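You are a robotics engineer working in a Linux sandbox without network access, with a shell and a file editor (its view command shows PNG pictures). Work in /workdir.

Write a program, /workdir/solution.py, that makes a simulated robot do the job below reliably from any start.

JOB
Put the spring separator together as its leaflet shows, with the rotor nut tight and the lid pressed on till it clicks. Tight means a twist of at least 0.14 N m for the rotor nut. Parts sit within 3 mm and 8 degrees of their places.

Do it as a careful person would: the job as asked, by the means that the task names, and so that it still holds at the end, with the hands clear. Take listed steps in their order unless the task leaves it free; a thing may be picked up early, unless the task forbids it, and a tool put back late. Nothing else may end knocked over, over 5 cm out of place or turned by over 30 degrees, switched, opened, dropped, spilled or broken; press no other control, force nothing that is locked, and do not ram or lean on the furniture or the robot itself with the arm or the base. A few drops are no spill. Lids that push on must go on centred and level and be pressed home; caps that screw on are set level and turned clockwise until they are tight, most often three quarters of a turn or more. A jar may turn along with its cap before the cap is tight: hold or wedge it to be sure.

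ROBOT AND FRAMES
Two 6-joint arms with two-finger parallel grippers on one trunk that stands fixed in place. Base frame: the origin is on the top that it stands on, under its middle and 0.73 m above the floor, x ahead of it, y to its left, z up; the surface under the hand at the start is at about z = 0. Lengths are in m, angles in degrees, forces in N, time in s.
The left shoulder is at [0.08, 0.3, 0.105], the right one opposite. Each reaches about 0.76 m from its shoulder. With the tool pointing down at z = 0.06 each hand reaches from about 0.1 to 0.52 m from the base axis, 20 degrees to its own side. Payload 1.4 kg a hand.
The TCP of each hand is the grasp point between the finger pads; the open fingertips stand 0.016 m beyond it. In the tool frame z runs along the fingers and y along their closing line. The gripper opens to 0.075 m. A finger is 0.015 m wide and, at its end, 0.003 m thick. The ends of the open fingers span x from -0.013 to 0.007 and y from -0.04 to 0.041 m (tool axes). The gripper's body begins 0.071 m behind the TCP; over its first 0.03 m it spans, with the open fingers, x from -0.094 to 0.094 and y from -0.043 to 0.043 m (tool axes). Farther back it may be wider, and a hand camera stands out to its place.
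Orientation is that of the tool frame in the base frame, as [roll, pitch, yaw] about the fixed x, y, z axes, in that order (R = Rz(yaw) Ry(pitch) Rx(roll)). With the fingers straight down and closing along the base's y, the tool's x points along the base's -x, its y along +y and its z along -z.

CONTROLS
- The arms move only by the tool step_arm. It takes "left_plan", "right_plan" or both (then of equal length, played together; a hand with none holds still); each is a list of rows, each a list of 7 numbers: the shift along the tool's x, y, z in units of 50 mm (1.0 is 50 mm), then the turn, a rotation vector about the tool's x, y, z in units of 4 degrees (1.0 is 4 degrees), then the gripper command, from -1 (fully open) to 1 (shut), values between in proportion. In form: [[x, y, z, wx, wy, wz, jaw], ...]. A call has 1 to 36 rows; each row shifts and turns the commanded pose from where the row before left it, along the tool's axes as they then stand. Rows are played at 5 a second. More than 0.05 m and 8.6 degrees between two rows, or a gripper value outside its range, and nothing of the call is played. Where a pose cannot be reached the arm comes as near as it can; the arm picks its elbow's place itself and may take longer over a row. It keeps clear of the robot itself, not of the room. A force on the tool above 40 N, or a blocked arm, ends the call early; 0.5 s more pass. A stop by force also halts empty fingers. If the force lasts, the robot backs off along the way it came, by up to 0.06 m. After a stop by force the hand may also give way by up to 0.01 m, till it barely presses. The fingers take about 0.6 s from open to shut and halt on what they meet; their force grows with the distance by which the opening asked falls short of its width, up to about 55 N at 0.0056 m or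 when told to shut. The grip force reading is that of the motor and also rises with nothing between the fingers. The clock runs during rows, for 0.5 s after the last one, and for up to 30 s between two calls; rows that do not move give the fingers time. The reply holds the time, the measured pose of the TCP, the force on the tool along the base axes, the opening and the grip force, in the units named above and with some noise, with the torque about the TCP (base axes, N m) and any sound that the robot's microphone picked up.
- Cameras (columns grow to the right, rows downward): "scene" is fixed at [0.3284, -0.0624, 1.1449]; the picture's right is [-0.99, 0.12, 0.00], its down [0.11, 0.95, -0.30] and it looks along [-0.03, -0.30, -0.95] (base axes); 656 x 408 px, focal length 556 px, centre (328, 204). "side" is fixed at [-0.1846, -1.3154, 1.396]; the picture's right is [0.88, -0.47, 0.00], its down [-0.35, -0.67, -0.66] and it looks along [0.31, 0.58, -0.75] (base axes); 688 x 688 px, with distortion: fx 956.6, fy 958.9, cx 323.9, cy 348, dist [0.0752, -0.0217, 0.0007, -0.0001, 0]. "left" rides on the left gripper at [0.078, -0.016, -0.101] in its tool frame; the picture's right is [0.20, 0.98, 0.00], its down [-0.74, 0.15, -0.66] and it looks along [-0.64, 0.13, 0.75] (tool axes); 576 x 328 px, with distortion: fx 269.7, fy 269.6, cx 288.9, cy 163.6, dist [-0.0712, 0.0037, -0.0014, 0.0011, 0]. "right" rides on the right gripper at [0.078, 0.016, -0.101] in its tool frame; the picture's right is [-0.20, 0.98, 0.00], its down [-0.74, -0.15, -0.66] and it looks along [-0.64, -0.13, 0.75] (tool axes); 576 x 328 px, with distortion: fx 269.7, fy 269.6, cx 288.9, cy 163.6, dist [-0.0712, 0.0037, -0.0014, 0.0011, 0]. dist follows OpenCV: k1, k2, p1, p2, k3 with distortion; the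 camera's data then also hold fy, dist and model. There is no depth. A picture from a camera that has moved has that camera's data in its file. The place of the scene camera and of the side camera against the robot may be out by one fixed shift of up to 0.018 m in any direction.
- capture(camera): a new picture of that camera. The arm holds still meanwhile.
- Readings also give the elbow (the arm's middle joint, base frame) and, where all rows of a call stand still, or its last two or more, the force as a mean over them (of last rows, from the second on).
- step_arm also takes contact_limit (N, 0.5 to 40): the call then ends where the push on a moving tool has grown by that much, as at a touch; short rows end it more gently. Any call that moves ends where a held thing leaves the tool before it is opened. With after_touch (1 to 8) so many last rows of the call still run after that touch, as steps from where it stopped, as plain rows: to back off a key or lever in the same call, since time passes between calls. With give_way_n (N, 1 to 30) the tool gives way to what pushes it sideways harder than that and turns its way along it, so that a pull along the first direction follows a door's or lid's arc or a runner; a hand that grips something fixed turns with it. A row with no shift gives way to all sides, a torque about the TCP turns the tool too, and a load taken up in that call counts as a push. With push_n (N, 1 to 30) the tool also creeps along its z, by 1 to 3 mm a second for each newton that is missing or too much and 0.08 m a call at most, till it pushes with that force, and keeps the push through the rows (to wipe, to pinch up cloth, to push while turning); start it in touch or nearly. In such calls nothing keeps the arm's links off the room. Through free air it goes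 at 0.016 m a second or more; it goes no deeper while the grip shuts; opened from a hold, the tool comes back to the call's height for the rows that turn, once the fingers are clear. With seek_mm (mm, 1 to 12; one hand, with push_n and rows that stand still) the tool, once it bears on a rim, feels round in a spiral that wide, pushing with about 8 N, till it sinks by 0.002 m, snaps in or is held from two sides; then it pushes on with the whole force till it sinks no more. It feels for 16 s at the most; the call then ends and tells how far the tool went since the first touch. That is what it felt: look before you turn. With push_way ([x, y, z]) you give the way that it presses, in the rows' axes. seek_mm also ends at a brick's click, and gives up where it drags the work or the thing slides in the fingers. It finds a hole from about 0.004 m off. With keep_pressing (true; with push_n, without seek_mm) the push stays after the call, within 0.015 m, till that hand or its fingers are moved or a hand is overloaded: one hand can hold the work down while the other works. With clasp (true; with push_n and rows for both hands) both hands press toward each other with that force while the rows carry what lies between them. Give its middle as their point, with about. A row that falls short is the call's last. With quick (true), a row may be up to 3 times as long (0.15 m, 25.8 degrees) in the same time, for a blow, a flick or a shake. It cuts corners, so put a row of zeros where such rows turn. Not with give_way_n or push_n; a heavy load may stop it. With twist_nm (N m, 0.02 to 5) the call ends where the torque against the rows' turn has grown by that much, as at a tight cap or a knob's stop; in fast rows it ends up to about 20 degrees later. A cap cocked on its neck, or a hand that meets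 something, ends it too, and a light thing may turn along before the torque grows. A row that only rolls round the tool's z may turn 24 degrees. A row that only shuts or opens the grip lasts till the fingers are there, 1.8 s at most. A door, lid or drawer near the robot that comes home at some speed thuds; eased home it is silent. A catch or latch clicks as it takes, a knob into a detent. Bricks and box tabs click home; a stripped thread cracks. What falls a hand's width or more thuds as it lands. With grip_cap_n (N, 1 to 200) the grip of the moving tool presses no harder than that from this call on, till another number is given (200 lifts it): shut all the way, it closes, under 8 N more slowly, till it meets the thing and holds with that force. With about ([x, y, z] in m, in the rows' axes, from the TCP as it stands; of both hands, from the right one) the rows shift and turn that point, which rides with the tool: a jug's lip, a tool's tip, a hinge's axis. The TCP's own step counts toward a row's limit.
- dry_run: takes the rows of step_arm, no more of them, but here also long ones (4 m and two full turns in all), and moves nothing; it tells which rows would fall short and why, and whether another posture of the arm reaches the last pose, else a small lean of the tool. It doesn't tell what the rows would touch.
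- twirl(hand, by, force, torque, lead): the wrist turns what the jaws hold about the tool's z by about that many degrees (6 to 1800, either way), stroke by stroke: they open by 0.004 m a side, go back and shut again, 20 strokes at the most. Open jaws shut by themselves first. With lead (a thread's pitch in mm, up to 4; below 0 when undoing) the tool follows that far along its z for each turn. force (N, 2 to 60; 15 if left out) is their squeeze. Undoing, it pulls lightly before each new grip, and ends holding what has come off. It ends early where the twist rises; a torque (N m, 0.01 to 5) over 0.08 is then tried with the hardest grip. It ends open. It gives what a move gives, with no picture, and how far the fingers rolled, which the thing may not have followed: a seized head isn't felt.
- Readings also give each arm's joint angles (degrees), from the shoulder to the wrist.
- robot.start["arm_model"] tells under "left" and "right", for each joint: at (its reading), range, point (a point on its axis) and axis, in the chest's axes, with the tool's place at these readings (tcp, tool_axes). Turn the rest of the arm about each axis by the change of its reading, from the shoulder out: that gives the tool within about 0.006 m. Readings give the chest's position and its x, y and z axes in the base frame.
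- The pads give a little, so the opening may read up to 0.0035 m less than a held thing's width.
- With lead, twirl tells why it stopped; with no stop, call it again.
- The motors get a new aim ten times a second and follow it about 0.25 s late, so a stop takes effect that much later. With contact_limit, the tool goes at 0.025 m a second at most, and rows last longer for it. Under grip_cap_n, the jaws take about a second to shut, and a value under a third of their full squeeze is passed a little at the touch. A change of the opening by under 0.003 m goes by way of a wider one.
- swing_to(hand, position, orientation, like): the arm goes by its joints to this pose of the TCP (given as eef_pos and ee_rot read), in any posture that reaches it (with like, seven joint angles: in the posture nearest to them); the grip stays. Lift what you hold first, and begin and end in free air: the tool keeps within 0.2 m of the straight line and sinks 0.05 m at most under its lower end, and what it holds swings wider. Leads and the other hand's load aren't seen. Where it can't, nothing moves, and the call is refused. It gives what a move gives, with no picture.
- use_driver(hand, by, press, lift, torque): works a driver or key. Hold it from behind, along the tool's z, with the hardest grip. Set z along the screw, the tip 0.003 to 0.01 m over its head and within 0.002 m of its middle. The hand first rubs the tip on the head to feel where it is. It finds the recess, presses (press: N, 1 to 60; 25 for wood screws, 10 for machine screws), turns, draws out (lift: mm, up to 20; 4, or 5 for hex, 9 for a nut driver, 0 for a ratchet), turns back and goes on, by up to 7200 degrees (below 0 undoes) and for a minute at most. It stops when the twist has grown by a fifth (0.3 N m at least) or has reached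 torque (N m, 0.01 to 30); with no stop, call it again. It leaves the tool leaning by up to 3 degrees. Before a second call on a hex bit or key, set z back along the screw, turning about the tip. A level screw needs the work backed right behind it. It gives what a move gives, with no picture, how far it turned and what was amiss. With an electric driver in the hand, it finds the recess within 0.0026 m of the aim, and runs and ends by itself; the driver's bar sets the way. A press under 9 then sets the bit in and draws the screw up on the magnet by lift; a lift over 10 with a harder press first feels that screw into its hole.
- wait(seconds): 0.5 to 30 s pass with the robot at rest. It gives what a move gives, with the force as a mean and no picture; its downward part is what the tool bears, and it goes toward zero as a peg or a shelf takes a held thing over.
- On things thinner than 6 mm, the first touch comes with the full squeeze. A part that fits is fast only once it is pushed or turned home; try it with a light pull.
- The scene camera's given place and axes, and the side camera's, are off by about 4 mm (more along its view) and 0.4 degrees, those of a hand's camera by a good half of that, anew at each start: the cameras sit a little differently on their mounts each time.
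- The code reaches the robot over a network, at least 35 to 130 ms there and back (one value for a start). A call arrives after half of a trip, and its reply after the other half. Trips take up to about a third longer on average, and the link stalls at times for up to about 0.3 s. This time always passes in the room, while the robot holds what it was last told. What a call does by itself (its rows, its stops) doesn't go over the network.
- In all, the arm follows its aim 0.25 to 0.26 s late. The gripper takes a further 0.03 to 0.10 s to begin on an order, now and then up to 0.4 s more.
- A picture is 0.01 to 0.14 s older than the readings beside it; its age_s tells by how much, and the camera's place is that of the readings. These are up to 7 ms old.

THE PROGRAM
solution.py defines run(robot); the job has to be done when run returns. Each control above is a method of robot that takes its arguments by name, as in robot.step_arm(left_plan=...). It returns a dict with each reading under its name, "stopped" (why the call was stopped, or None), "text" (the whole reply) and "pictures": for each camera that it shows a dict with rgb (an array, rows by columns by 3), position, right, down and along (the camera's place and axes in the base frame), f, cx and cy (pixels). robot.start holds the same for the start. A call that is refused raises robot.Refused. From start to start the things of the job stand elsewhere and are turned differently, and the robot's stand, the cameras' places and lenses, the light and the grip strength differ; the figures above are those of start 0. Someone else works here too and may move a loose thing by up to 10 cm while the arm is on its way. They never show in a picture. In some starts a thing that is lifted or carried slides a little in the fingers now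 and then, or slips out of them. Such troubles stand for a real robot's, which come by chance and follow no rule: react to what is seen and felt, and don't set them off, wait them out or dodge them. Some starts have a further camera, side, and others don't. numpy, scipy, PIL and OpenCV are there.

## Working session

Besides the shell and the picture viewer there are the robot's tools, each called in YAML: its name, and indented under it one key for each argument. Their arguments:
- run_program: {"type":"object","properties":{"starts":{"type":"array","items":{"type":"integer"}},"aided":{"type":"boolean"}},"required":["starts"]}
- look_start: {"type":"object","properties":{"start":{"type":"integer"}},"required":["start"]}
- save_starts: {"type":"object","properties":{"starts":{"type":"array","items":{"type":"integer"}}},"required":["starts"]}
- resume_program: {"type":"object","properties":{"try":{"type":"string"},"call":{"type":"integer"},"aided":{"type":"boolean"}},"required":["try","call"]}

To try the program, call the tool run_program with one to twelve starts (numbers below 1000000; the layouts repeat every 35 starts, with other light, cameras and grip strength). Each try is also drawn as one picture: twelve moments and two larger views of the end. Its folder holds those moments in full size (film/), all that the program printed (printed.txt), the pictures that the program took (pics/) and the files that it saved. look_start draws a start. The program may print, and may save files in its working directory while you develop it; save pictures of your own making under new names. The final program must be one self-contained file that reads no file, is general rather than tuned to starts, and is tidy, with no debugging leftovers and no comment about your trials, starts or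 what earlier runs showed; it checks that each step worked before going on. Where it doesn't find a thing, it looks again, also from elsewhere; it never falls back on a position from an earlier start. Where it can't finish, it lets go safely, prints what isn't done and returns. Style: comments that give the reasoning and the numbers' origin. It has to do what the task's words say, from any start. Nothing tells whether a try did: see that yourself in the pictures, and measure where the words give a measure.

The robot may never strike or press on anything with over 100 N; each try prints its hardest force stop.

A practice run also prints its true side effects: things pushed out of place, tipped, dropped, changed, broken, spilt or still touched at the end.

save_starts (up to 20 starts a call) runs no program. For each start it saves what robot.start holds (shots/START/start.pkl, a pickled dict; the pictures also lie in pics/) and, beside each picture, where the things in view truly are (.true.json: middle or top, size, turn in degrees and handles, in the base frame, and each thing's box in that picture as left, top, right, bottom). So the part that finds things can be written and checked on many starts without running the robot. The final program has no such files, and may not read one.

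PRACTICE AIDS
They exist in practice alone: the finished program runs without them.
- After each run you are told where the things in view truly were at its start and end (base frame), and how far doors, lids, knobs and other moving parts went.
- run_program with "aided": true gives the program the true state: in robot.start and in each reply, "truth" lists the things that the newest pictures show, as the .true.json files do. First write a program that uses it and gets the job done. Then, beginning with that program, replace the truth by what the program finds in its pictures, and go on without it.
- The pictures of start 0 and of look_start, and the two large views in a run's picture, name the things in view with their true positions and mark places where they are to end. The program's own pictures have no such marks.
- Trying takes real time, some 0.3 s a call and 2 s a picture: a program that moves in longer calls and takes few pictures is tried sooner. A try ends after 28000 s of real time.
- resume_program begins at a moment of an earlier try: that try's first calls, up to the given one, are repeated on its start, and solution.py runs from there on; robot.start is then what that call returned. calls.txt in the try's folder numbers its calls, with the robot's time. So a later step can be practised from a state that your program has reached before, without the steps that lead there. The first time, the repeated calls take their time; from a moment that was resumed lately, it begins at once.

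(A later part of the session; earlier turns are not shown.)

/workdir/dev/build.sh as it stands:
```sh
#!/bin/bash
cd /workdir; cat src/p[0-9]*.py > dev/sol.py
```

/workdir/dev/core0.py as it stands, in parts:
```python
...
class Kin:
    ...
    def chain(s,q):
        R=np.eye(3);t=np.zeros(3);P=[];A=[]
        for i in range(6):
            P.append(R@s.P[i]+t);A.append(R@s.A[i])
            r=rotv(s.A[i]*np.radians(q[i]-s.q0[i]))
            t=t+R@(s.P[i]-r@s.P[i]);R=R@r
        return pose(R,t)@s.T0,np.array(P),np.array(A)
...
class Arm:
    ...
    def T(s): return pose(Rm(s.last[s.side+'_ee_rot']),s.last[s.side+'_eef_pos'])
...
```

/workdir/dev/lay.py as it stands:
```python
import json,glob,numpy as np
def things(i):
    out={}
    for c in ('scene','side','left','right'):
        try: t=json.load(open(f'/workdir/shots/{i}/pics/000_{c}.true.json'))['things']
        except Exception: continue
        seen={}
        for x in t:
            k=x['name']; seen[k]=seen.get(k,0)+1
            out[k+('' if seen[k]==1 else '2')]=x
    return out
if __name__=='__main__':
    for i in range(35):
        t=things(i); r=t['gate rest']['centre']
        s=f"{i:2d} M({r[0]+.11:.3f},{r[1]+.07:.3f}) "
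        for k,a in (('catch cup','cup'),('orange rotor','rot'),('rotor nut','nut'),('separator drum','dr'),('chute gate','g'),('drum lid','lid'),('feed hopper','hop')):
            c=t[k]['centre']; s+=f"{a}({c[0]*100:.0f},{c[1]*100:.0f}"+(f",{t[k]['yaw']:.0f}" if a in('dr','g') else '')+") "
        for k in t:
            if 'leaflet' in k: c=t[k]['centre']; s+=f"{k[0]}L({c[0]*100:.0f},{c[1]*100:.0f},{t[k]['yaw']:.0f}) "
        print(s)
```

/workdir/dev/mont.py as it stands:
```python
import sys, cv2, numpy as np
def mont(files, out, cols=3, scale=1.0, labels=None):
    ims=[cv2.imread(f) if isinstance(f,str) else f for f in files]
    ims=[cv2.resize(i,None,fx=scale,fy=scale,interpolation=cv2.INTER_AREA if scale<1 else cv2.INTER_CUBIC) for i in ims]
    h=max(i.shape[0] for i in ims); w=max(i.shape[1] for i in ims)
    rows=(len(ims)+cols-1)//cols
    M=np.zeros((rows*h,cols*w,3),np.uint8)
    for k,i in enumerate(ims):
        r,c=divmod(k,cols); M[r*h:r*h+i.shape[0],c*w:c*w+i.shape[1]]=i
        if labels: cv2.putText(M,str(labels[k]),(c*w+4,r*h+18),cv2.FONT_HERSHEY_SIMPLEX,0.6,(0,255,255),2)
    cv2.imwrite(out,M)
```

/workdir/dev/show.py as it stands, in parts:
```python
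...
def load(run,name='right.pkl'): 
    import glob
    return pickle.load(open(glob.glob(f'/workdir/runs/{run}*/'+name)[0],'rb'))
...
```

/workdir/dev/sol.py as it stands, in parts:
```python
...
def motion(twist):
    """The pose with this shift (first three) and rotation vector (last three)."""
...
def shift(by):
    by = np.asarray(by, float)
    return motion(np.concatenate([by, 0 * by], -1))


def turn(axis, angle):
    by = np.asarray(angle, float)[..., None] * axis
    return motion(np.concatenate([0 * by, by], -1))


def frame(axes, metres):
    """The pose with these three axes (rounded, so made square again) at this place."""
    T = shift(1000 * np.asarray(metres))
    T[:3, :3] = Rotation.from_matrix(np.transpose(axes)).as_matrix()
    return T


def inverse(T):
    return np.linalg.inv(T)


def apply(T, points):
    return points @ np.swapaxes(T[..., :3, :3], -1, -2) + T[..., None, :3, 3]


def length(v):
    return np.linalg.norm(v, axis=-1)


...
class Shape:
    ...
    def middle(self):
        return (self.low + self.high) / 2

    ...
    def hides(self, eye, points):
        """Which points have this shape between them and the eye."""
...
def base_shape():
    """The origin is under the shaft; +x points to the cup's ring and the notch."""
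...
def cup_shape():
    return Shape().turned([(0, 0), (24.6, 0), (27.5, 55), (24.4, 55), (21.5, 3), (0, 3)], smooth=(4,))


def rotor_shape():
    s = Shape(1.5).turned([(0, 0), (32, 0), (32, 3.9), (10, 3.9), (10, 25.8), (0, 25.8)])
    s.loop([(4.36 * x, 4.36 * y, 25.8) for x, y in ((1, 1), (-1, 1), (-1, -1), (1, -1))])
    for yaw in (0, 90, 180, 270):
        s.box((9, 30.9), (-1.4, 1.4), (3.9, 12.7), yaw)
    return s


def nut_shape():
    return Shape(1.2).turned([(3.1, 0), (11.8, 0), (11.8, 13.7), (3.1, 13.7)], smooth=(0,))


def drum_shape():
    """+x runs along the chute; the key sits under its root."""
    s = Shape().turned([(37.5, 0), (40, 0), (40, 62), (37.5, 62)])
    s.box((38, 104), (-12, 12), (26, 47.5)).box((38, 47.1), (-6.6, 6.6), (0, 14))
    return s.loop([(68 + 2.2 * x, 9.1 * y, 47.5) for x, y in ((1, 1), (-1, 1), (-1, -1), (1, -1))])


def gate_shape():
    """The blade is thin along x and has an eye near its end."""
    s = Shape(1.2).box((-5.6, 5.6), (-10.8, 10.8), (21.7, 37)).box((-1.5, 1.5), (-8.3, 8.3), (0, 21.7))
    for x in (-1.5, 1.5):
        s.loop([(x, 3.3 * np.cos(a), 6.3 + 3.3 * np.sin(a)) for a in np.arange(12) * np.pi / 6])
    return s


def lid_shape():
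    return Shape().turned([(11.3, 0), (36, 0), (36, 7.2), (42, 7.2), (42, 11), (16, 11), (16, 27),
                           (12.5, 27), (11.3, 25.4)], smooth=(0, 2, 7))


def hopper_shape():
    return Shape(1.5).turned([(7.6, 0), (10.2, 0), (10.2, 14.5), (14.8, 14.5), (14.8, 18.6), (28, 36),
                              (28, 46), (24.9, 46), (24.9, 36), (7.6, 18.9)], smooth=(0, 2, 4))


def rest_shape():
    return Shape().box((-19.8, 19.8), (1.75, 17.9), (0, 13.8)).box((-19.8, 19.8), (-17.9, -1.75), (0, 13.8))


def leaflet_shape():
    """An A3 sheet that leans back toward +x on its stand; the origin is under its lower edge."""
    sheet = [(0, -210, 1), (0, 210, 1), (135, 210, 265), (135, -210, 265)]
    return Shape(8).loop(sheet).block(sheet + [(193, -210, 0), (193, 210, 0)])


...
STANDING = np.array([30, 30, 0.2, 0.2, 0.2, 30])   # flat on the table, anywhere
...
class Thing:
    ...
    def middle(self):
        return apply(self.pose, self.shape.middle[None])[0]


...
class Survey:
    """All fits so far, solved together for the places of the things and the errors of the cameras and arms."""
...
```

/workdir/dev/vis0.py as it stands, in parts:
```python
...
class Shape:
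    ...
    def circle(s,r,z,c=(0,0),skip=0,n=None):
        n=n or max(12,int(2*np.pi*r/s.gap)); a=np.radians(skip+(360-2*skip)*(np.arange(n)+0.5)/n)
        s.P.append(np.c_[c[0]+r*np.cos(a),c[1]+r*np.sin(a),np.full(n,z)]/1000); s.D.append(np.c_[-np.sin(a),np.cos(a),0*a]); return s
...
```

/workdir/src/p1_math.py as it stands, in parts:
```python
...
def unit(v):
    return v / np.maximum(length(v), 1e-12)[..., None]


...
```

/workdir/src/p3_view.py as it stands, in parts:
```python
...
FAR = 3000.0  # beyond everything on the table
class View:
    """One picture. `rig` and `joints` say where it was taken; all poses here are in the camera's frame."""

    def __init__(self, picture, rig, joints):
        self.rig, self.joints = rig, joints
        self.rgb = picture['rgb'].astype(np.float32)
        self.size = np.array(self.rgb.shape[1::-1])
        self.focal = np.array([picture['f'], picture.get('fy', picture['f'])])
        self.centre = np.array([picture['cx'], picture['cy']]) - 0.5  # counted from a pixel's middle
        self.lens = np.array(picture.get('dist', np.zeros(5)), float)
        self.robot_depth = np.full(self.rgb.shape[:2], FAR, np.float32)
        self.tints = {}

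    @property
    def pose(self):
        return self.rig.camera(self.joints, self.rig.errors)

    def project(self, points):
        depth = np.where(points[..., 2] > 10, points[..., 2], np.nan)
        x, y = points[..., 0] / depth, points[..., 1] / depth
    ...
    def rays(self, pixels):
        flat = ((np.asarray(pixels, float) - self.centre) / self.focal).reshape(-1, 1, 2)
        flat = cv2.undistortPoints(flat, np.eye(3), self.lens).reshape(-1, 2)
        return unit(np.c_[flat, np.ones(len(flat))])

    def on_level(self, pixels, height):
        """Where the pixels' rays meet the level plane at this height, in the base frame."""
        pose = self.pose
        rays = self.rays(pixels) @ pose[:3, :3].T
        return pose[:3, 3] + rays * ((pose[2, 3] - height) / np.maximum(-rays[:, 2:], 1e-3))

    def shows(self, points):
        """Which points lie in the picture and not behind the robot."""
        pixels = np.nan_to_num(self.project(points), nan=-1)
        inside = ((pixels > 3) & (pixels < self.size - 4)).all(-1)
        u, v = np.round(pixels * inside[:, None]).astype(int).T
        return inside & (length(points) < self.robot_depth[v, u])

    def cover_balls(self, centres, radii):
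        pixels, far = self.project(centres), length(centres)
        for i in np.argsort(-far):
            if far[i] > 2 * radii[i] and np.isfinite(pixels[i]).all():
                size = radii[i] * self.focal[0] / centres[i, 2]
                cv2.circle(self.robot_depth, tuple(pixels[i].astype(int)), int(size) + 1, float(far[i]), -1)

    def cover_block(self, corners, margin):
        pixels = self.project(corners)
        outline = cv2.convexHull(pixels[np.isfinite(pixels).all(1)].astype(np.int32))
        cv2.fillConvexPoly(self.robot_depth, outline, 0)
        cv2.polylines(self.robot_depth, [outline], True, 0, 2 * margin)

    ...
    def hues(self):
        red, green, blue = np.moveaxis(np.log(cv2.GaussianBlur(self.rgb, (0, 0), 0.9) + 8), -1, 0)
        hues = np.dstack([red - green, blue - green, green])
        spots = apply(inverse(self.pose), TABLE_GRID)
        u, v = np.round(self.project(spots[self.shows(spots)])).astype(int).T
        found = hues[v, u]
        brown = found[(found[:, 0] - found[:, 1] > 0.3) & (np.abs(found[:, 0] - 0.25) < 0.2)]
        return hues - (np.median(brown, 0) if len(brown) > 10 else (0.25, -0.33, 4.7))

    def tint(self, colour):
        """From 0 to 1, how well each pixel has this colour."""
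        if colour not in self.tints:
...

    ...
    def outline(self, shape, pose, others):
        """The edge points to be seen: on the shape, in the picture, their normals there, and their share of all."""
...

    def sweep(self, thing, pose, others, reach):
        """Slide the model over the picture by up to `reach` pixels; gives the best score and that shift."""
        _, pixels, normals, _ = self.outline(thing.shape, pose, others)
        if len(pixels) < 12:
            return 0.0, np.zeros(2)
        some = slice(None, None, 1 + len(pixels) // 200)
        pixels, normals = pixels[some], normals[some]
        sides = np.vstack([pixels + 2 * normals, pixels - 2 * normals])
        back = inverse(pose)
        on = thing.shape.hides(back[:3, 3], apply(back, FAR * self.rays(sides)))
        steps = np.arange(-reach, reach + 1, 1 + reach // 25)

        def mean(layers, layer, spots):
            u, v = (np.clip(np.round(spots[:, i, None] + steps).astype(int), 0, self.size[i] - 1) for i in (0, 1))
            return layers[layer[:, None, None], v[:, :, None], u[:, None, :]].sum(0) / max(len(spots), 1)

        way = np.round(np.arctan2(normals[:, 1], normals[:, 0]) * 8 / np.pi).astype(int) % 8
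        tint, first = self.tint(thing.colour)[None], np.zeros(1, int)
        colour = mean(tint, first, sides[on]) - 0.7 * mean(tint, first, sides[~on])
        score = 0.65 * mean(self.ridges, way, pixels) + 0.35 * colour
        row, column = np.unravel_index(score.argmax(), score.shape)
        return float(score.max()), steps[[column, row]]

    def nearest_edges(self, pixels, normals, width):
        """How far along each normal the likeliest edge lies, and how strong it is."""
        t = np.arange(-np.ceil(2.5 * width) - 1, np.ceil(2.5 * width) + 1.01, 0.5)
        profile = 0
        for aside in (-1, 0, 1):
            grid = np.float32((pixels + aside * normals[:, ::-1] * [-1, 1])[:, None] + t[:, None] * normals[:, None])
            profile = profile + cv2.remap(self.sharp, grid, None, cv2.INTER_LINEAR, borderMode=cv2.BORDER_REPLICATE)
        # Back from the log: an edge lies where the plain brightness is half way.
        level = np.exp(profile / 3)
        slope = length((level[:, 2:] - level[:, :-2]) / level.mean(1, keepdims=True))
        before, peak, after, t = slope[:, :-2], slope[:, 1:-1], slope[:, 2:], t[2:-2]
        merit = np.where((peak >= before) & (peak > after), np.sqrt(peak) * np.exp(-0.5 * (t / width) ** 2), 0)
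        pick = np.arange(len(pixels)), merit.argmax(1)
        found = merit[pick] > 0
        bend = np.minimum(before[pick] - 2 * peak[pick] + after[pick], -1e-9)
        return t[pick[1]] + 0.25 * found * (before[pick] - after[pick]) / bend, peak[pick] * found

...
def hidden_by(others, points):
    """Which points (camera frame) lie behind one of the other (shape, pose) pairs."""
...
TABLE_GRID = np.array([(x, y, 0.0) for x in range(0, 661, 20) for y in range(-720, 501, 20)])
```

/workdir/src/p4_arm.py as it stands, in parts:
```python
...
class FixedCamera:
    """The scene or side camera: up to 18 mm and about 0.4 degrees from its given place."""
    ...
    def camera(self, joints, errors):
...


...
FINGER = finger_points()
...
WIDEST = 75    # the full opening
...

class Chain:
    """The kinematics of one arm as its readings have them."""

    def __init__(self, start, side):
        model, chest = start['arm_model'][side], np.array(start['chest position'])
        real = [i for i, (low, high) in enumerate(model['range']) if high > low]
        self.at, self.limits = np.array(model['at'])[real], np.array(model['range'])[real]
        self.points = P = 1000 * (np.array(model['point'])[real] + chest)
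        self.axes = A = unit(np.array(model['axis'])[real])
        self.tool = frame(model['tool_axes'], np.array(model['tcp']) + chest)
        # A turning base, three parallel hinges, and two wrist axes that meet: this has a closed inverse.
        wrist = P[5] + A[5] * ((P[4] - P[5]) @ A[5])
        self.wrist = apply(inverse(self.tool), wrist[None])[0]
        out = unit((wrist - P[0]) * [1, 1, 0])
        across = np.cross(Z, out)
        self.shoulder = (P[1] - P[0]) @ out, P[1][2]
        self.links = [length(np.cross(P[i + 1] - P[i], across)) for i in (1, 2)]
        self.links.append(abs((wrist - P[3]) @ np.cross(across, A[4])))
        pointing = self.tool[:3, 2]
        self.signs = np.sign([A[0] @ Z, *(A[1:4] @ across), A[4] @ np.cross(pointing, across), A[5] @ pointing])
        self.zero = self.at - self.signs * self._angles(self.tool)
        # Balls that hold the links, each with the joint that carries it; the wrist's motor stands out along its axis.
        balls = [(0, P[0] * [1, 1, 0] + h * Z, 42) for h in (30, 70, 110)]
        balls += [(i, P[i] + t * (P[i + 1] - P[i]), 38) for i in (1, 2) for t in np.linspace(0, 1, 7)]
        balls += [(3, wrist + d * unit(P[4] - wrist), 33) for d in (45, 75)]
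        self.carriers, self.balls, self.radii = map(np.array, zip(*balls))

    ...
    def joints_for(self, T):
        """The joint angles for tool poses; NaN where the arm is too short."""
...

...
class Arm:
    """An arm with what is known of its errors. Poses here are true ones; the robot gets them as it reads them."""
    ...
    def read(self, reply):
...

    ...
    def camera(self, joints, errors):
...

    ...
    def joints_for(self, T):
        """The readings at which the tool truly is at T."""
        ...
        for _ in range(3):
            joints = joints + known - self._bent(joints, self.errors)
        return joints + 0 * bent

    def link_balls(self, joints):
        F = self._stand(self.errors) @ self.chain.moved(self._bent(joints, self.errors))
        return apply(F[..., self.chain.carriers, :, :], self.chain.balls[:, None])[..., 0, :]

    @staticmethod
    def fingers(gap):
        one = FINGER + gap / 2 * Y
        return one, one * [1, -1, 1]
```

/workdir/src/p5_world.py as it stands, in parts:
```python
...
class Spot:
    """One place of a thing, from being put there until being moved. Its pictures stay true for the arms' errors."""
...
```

```bash
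cd /workdir/src; python3 - <<'E'
s=open('p3_view.py').read()
a=s.index('    def sweep('); b=s.index('    def nearest_edges(')
s=s[:a]+'''    def sweep(self, thing, place, others, reach):
        """Slide the model over the table by up to `reach`; gives the best score (0 to 1) and that place."""
        pose = self.from_base @ place
        points, pixels, normals, _ = self.outline(thing.shape, pose, others)
        if len(points) < 12:
            return 0.0, place
        some = slice(None, None, 1 + len(points) // 150)
        points, pixels, normals = points[some], pixels[some], normals[some]
        slopes = self.project(apply(self.from_base @ shift([X, Y]) @ place, points)) - pixels
        count = int(np.clip(reach * length(slopes).mean() / 2, 4, 25))  # steps of two pixels or less
        steps = np.linspace(-reach, reach, 2 * count + 1)
        moves = np.nan_to_num(steps[:, None, None, None] * slopes[0] + steps[:, None, None] * slopes[1])

        def sample(maps, layer, at):
            u, v = np.moveaxis((moves + at + 0.5).astype(np.int32), -1, 0)
            return maps[layer, np.clip(v, 0, self.size[1] - 1), np.clip(u, 0, self.size[0] - 1)]

        # The thing's colour should be on the model beside each edge, and not off it.
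        back, sides = inverse(pose), (pixels + 2 * normals, pixels - 2 * normals)
        on = thing.shape.hides(back[:3, 3], apply(back, FAR * self.rays(np.vstack(sides))))
        tints = np.concatenate([sample(self.tint(thing.colour)[None], 0, side) for side in sides], -1)
        colour = tints @ np.where(on, 1 / max(on.sum(), 1), -0.7 / max((~on).sum(), 1))
        way = np.round(np.arctan2(normals[:, 1], normals[:, 0]) * 8 / np.pi).astype(int) % 8
        score = 0.65 * sample(self.ridges, way, pixels).mean(-1) + 0.35 * colour
        best = np.unravel_index(score.argmax(), score.shape)
        return float(score.max()), shift([*steps[list(best)], 0]) @ place

    def locate(self, thing, place, others, reach, swing):
        """The same, also turning the model by up to `swing` either way: coarsely, then twice more finely."""
        size = thing.shape.radius * self.focal[0] / length(self.pose[:3, 3] - place[:3, 3])
        step = np.clip(300 / size, 2, 15)  # moves the model's rim by five pixels
        for _ in range(3):
            count = int(min(swing, thing.period / 2) / step + 0.5)
            pivot = shift((place @ inverse(thing.lies))[:3, 3])
            score, place = max((self.sweep(thing, pivot @ turn(Z, i * step) @ inverse(pivot) @ place, others, reach)
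                                for i in range(-count, count + 1)), key=lambda found: found[0])
            swing, step, reach = step / 2, step / 2, max(reach / 5, 2 * thing.shape.radius / size)
        return score, place

    def blobs(self, thing, others):
        """Places on the table with much of the thing's colour, the best first."""
        xs, ys = (np.arange(TABLE_GRID[0, i], TABLE_GRID[-1, i], 4) for i in (0, 1))
        height = apply(thing.lies, thing.shape.middle[None])[0, 2]
        spots = np.stack(np.meshgrid(xs, ys, height, indexing='ij'), -1).reshape(-1, 3)
        points = apply(self.from_base, spots)
        clear = np.flatnonzero(self.shows(points))
        clear = clear[~hidden_by(others, points[clear])]
        u, v = np.round(self.project(points[clear])).astype(int).T
        plan = np.zeros((len(xs), len(ys)), np.float32)
        plan.flat[clear] = self.tint(thing.colour)[v, u]
        size = thing.shape.radius / 4
        plan = cv2.GaussianBlur(plan, (0, 0), 0.4 * size) - 0.7 * cv2.GaussianBlur(plan, (0, 0), size)
        window = np.ones((2 * int(0.7 * size) + 1,) * 2)
        peaks = np.flatnonzero((plan == cv2.dilate(plan, window)) & (plan > 0.08))
        return spots[peaks[np.argsort(-plan.flat[peaks])]] * [1, 1, 0]

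'''+s[b:]
s=s.replace('''        self.tints = {}

    @property
    def pose(self):
        return self.rig.camera(self.joints, self.rig.errors)
''','''        self.tints = {}
        self.refresh()

    def refresh(self):
        """Take up what has been learnt of the camera's errors."""
        self.pose = self.rig.camera(self.joints, self.rig.errors)
        self.from_base = inverse(self.pose)
''')
a=s.index('    def on_level('); b=s.index('    def shows(')
s=s[:a]+s[b:]
s=s.replace("spots = apply(inverse(self.pose), TABLE_GRID)","spots = apply(self.from_base, TABLE_GRID)")
s=s.replace('''"""One picture. `rig` and `joints` say where it was taken; all poses here are in the camera's frame."""''','''"""One picture, taken by `rig` at `joints`. A `pose` is in the camera's frame, a `place` in the base frame."""''')
open('p3_view.py','w').write(s)
E
cat > p6_look.py <<'E'
class World:
    """The things on the table and the robot's ways of looking at them."""

    def __init__(self, robot):
        self.robot = robot
        self.arms = [Arm(robot, 'right'), Arm(robot, 'left')]
        pictures = robot.start['pictures']
        self.cameras = [FixedCamera(name, pictures[name]) for name in ('scene', 'side') if name in pictures]
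        self.survey = Survey(self.arms + self.cameras)
        self.base = Thing('base', base_shape(), 'grey', 360)
        self.cup = Thing('catch cup', cup_shape(), 'blue', 0)
        self.rotor = Thing('rotor', rotor_shape(), 'orange', 90)
        self.nut = Thing('rotor nut', nut_shape(), 'steel', 0)
        self.drum = Thing('drum', drum_shape(), 'cream', 360)
        self.gate = Thing('chute gate', gate_shape(), 'black', 360, lies=motion([-18.5, 0, 5.8, 0, 90, 0]))
        self.lid = Thing('lid', lid_shape(), 'blue', 0)
        self.hopper = Thing('hopper', hopper_shape(), 'orange', 0)
        self.rest = Thing('gate rest', rest_shape(), 'wood', 180)
        self.leaflets = [Thing('leaflet', leaflet_shape(), 'paper', 360) for _ in range(2)]
        self.parts = [self.cup, self.rotor, self.nut, self.drum, self.gate, self.lid, self.hopper]

    @property
    def things(self):
        return [thing for thing in [self.base, self.rest] + self.leaflets + self.parts if thing.spot]

    def view(self, rig, picture=None):
        """A picture, with the robot's own parts marked in it."""
        picture = picture or self.robot.capture(camera=rig.name)['pictures'][rig.name]
        joints = np.zeros(6)
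        if rig in self.arms:
            # The picture's own pose is given ten times as finely as the tool's.
            taken = frame([picture['right'], picture['down'], picture['along']], picture['position'])
            joints = rig.chain.joints_for(taken @ inverse(rig.seat))
        view = View(picture, rig, joints)
        balls = np.vstack([POLE] + [arm.balls() for arm in self.arms if arm is not rig])
        view.cover_balls(apply(view.from_base, balls[:, :3]), balls[:, 3] + 6)
        if rig in self.arms:
            for finger in rig.fingers(rig.opening):
                view.cover_block(apply(inverse(rig.eye), finger), 5)
            view.cover_block(apply(inverse(rig.eye), np.vstack(rig.fingers(WIDEST))[np.tile(FINGER[:, 2] < -50, 2)]), 5)
        return view

    def others(self, view, thing):
        """What may hide the thing in this view."""
        placed = [(other, other.pose) for other in self.things]
        placed += [(arm.load, arm.pose @ arm.grip) for arm in self.arms if arm.load]
        return [(other.shape, view.from_base @ place) for other, place in placed if other is not thing]

    def candidates(self, view, thing):
        """Where on the table the thing may be in this view, as (score, place), the best first."""
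        others = self.others(view, thing)
        if thing in self.leaflets:  # they stand in a row at the back, facing the robot
            seeds, reach, swing = [(500, y, 0) for y in range(-500, 601, 100)], 70, 6
        else:
            seeds, reach, swing = view.blobs(thing, others)[:8], 0.7 * thing.shape.radius, 180
        found = [view.locate(thing, shift(seed) @ thing.lies, others, reach, swing) for seed in seeds]
        return sorted(found, key=lambda one: -one[0])


E
python3 - <<'E'
s=open('/workdir/src/p4_arm.py').read()
s=s.replace('''    @staticmethod
    def fingers(gap):
        one = FINGER + gap / 2 * Y
        return one, one * [1, -1, 1]
''','''    @staticmethod
    def fingers(gap):
        one = FINGER + gap / 2 * Y
        return one, one * [1, -1, 1]

    def hand(self, gap):
        """Balls (x, y, z, radius) that stand for the hand, in the tool's frame."""
        points = np.vstack(self.fingers(gap))
        return np.vstack([np.c_[points, np.zeros(len(points))], self.body])

    def balls(self):
        """The same for the whole arm as it stands, in the base frame."""
        hand = self.hand(self.opening)
        return np.vstack([np.c_[apply(self.pose, hand[:, :3]), hand[:, 3]],
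                          np.c_[self.link_balls(self.joints), self.chain.radii]])
''')
s=s.replace('''

class Chain:''','''# The post between the arms: a round foot, then a tube that leans back.
POLE = np.array([(0, 0, z, 54) for z in (10, 40)] + [(-0.3 * (z - 90), 0, z, 38) for z in range(90, 500, 40)])


class Chain:''',1)
open('/workdir/src/p4_arm.py','w').write(s)
E
cd ..; dev/build.sh; cat > dev/util.py <<'E'
import sys,pickle,time; sys.path.insert(0,'/workdir/dev')
from sol import *
from mont import mont
from lay import things as true_things
np.set_printoptions(linewidth=200,suppress=True,precision=2)
class Fake:
    def __init__(s,i): s.start=pickle.load(open(f'/workdir/shots/{i}/start.pkl','rb'))
    def capture(s,camera): return s.start
NAMES={'catch cup':'catch cup','rotor':'orange rotor','rotor nut':'rotor nut','drum':'separator drum','chute gate':'chute gate','lid':'drum lid','hopper':'feed hopper','gate rest':'gate rest'}
def true_place(T,name):
    if name=='base':
        r=T['gate rest']['centre']; return shift([1000*r[0]+110,1000*r[1]+70,0])@turn(Z,-90)
    t=T[NAMES[name]]; c=1000*np.array(t['centre']); R=turn(Z,t['yaw'])
    if name=='chute gate': return shift(c)@R@turn(Y,t['tilt'])@shift([0,0,-18.5])
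    return shift(c*[1,1,0])@R@shift([-32*(name=='drum'),0,0])
def true_leaflets(T):
    return [shift(1000*np.array(t['centre'])*[1,1,0])@turn(Z,t['yaw']+90)@shift([-96.5,0,0]) for k,t in T.items() if 'leaflet' in k]
def draw(view,items,scale=2,mask=True):
    im=view.rgb[...,::-1].astype(np.uint8).copy()
    if mask: m=view.robot_depth<FAR; im[m]=im[m]//2+np.uint8([60,0,60])
    im=cv2.resize(im,None,fx=scale,fy=scale,interpolation=cv2.INTER_CUBIC)
    for k,(sh,P) in enumerate(items):
        _,uv,_,_=view.outline(sh,P,[o for j,o in enumerate(items) if j!=k])
        for u in uv: cv2.circle(im,tuple(np.round(((u+0.5)*scale-0.5)*16).astype(int)),12,(0,255,0),-1,cv2.LINE_AA,4)
    return im
E
cat > dev/t2.py <<'E'
from util import *
ims=[]
for i,c in ((0,'scene'),(1,'side'),(2,'right'),(3,'scene'),(5,'side'),(5,'left')):
    w=World(Fake(i)); T=true_things(i)
    v=w.view([r for r in w.cameras+w.arms if r.name==c][0])
    items=[(t.shape,v.from_base@true_place(T,t.name)) for t in w.parts+[w.base,w.rest]]+[(w.leaflets[0].shape,v.from_base@p) for p in true_leaflets(T)]
    ims.append(draw(v,items,1))
mont(ims,'dev/m.png',3)
E
python3 dev/t2.py
```

```text
(no output)
```

View /workdir/dev/m.png

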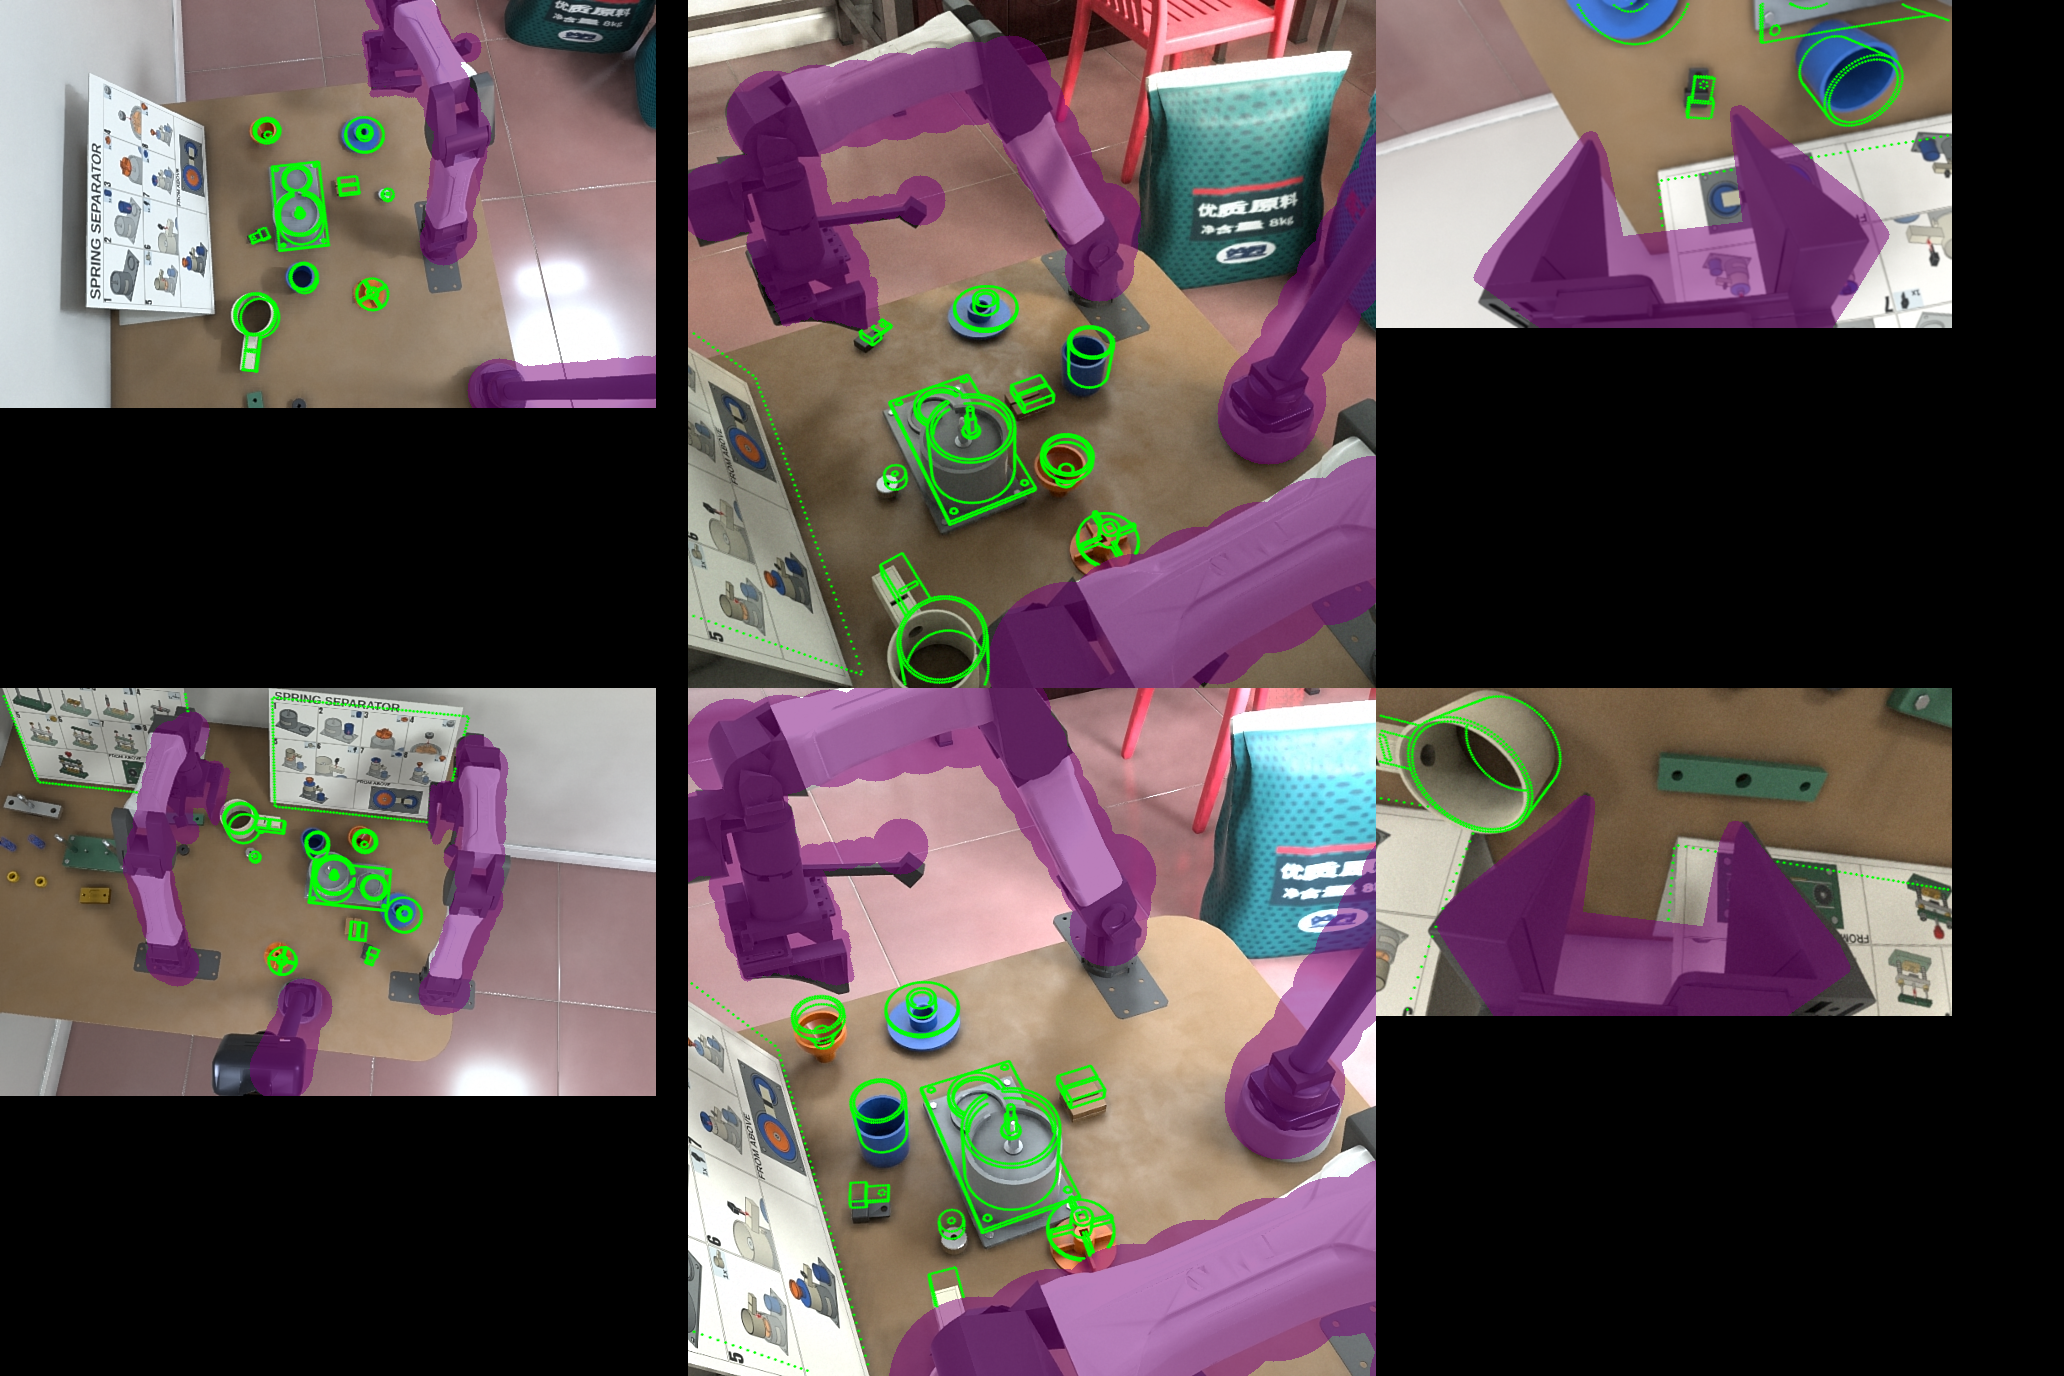

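```bash
cd /workdir; python3 - <<'E'
s=open('src/p4_arm.py').read()
s=s.replace('''        balls += [(3, wrist''','''        above = np.cross(unit(P[3] - P[2]), across)  # the forearm leaves the elbow 60 mm above this line
        balls += [(2, P[2] + t * (P[3] - P[2]) + 60 * (1 - t) * above, 38) for t in (0.15, 0.35, 0.55)]
        balls += [(3, wrist''')
s=s.replace("(-0.3 * (z - 90), 0, z, 38) for z in range(90, 500, 40)","(-0.36 * (z - 90), 0, z, 34) for z in range(90, 600, 35)")
open('src/p4_arm.py','w').write(s)
s=open('src/p6_look.py').read()
s=s.replace("view.cover_block(apply(inverse(rig.eye), np.vstack(rig.fingers(WIDEST))[np.tile(FINGER[:, 2] < -50, 2)]), 5)","view.cover_block(apply(inverse(rig.eye), PALM_FACE), 5)")
open('src/p6_look.py','w').write(s)
s=open('src/p4_arm.py').read()
s=s.replace('''# The post between''','''PALM_FACE = np.array([(x, y, z) for x in (-94, -4) for y in (-66, 66) for z in (-62, -90)])
# The post between''')
open('src/p4_arm.py','w').write(s)
E
dev/build.sh; cat > dev/t3.py <<'E'
from util import *
out={}
for i in range(35):
    w=World(Fake(i)); T=true_things(i)
    for rig in w.cameras+w.arms:
        v=w.view(rig)
        ths=w.parts+[w.base,w.rest]
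        for t in ths: t.spot=Spot(true_place(T,t.name),STANDING)
        for t,p in zip(w.leaflets,true_leaflets(T)): t.spot=Spot(p,STANDING)
        for t in w.things:
            oth=w.others(v,t)
            if v.outline(t.shape,v.from_base@t.pose,oth)[3]<0.5: continue
            sc,pl=v.locate(t,t.pose,oth,25,0)
            P=v.from_base@pl; c=apply(P,t.shape.middle[None]); uv=v.project(c)[0]; r=t.shape.radius*v.focal[0]/c[0,2]
            if not np.isfinite(uv).all(): continue
            g=np.stack(np.meshgrid(np.linspace(-r,r,30),np.linspace(-r,r,30)),-1).reshape(-1,2)+uv
            g=g[((g>4)&(g<v.size-5)).all(1)]; B=inverse(P); on=np.ones(len(g),bool)
            if not len(g): continue
            for o in ((1.5,0),(-1.5,0),(0,1.5),(0,-1.5)): on&=t.shape.hides(B[:3,3],apply(B,FAR*v.rays(g+o)))
            pts=v.rays(g)*length(c); on&=v.shows(pts)&~hidden_by(oth,pts)
            u,vv=np.round(g[on]).astype(int).T
            if on.sum()>5: out.setdefault(t.name,[]).append((i,rig.name,sc,v.hues[vv,u]))
pickle.dump(out,open('dev/hues.pkl','wb'))
for n,l in out.items():
    for cams in (('scene',),('side',),('left','right')):
        ll=[x for x in l if x[1] in cams]
        if not ll: continue
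        a=np.vstack([x[3] for x in ll]); m=np.array([np.median(x[3],0) for x in ll])
        print(f'{n:10s}',cams[0],len(ll),'score',np.percentile([x[2] for x in ll],[0,10,50]),'pix',np.percentile(a,[5,50,95],axis=0).T.ravel(),'med',np.percentile(m,[0,100],axis=0).T.ravel())
E
time python3 dev/t3.py
```

```text
base       scene 33 score [0.62 0.67 0.71] pix [-0.25 -0.23 -0.19  0.23  0.27  0.29 -0.24  0.07  0.29] med [-0.24 -0.22  0.23  0.29 -0.06  0.25]
base       side 32 score [0.66 0.67 0.7 ] pix [-0.25 -0.23 -0.17  0.18  0.27  0.3  -0.41  0.04  0.33] med [-0.25 -0.21  0.17  0.3  -0.29  0.26]
base       left 1 score [0.59 0.59 0.59] pix [-0.25 -0.24 -0.17  0.23  0.28  0.29 -0.64  0.28  0.43] med [-0.24 -0.24  0.28  0.28  0.28  0.28]
gate rest  scene 33 score [0.39 0.43 0.47] pix [ 0.03  0.06  0.09 -0.14 -0.08 -0.03 -0.35 -0.06  0.1 ] med [ 0.01  0.08 -0.13  0.01 -0.23  0.13]
gate rest  side 29 score [0.43 0.46 0.49] pix [ 0.01  0.07  0.13 -0.24 -0.11 -0.02 -0.78 -0.14  0.09] med [ 0.01  0.1  -0.16 -0.01 -0.33  0.11]
gate rest  left 1 score [0.49 0.49 0.49] pix [ 0.04  0.07  0.12 -0.18 -0.11 -0.09 -0.77 -0.22 -0.06] med [ 0.07  0.07 -0.11 -0.11 -0.22 -0.22]
catch cup  scene 29 score [0.76 0.8  0.82] pix [-1.08 -0.65 -0.36  0.62  0.87  1.06 -1.87 -0.9  -0.19] med [-0.81 -0.43  0.67  0.91 -1.34 -0.52]
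catch cup  side 32 score [0.76 0.8  0.82] pix [-1.08 -0.71 -0.39  0.6   0.8   1.   -1.45 -0.64 -0.15] med [-1.02 -0.5   0.65  0.9  -1.06 -0.32]
catch cup  left 13 score [0.64 0.7  0.79] pix [-1.1  -0.72 -0.36  0.64  0.81  1.04 -1.58 -0.56 -0.02] med [-1.01 -0.63  0.76  0.89 -0.84 -0.18]
rotor      scene 35 score [0.51 0.54 0.59] pix [ 0.34  0.43  0.5  -0.78 -0.58 -0.35 -0.53 -0.13  0.09] med [ 0.36  0.46 -0.69 -0.24 -0.5   0.05]
rotor      side 31 score [0.52 0.56 0.59] pix [ 0.28  0.44  0.58 -1.23 -0.66 -0.18 -0.77 -0.17  0.14] med [ 0.28  0.5  -0.93 -0.15 -0.52  0.04]
rotor      left 3 score [0.59 0.59 0.59] pix [ 0.36  0.44  0.57 -1.29 -0.59 -0.38 -0.85 -0.42 -0.04] med [ 0.42  0.45 -0.67 -0.55 -0.48 -0.14]
rotor nut  scene 32 score [0.7  0.74 0.81] pix [-0.24 -0.2  -0.16  0.21  0.25  0.28 -0.03  0.26  0.57] med [-0.26 -0.17  0.21  0.29  0.1   0.85]
rotor nut  side 31 score [0.5  0.62 0.66] pix [-0.24 -0.19 -0.01  0.02  0.23  0.28 -0.53  0.12  0.5 ] med [-0.25 -0.15  0.19  0.3  -0.25  0.57]
rotor nut  left 5 score [0.6  0.61 0.65] pix [-0.26 -0.19 -0.02  0.02  0.24  0.28 -0.64  0.16  0.41] med [-0.25 -0.17  0.21  0.27  0.03  0.37]
drum       scene 35 score [0.76 0.79 0.81] pix [-0.2  -0.16 -0.13  0.09  0.14  0.16  0.03  0.39  0.6 ] med [-0.21 -0.13  0.1   0.16  0.17  0.53]
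drum       side 27 score [0.58 0.69 0.77] pix [-0.21 -0.16 -0.12  0.06  0.14  0.19 -0.32  0.31  0.57] med [-0.21 -0.12  0.01  0.18 -0.12  0.45]
drum       left 9 score [0.53 0.6  0.68] pix [-0.18 -0.15 -0.1   0.05  0.13  0.16 -0.34  0.32  0.74] med [-0.17 -0.12  0.1   0.14  0.23  0.52]
chute gate scene 34 score [0.37 0.58 0.64] pix [-0.23 -0.18 -0.09  0.14  0.24  0.28 -0.83 -0.58 -0.31] med [-0.21 -0.15  0.2   0.27 -0.8  -0.26]
chute gate side 32 score [0.48 0.56 0.65] pix [-0.24 -0.19 -0.04  0.09  0.24  0.3  -1.24 -0.65 -0.33] med [-0.23 -0.14  0.16  0.3  -0.9  -0.23]
chute gate left 10 score [0.35 0.37 0.63] pix [-0.24 -0.2  -0.06  0.12  0.27  0.3  -0.94 -0.56  0.  ] med [-0.23 -0.16  0.19  0.28 -0.64 -0.31]
lid        scene 35 score [0.7  0.75 0.78] pix [-0.8  -0.67 -0.46  0.66  0.77  0.83 -0.44 -0.08  0.11] med [-0.79 -0.42  0.62  0.81 -0.21  0.11]
lid        side 30 score [0.74 0.77 0.8 ] pix [-0.95 -0.7  -0.41  0.56  0.78  0.91 -0.86 -0.09  0.17] med [-0.86 -0.4   0.49  0.83 -0.21  0.21]
lid        left 5 score [0.73 0.73 0.78] pix [-0.86 -0.76 -0.61  0.77  0.81  0.87 -0.58 -0.06  0.02] med [-0.81 -0.74  0.8   0.83 -0.09 -0.03]
hopper     scene 33 score [0.61 0.65 0.66] pix [ 0.29  0.46  0.71 -1.06 -0.53 -0.11 -1.   -0.31  0.06] med [ 0.4   0.56 -0.82 -0.4  -0.77 -0.1 ]
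hopper     side 32 score [0.55 0.6  0.63] pix [ 0.25  0.44  0.64 -1.09 -0.52  0.01 -0.95 -0.31  0.13] med [ 0.4   0.52 -0.74 -0.4  -0.82 -0.03]
hopper     left 15 score [0.53 0.56 0.65] pix [ 0.27  0.46  0.69 -1.33 -0.64  0.   -0.84 -0.25  0.18] med [ 0.42  0.51 -0.74 -0.55 -0.4  -0.07]
leaflet    scene 30 score [0.55 0.6  0.68] pix [-0.26 -0.19 -0.14  0.14  0.21  0.28 -0.25  0.53  0.72] med [-0.26 -0.17  0.18  0.26  0.45  0.66]
leaflet    side 35 score [0.46 0.51 0.57] pix [-0.25 -0.19 -0.15  0.13  0.22  0.28 -0.32  0.48  0.72] med [-0.23 -0.16  0.12  0.25  0.21  0.66]
real	0m29.111s
user	0m27.896s
sys	0m1.349s
```

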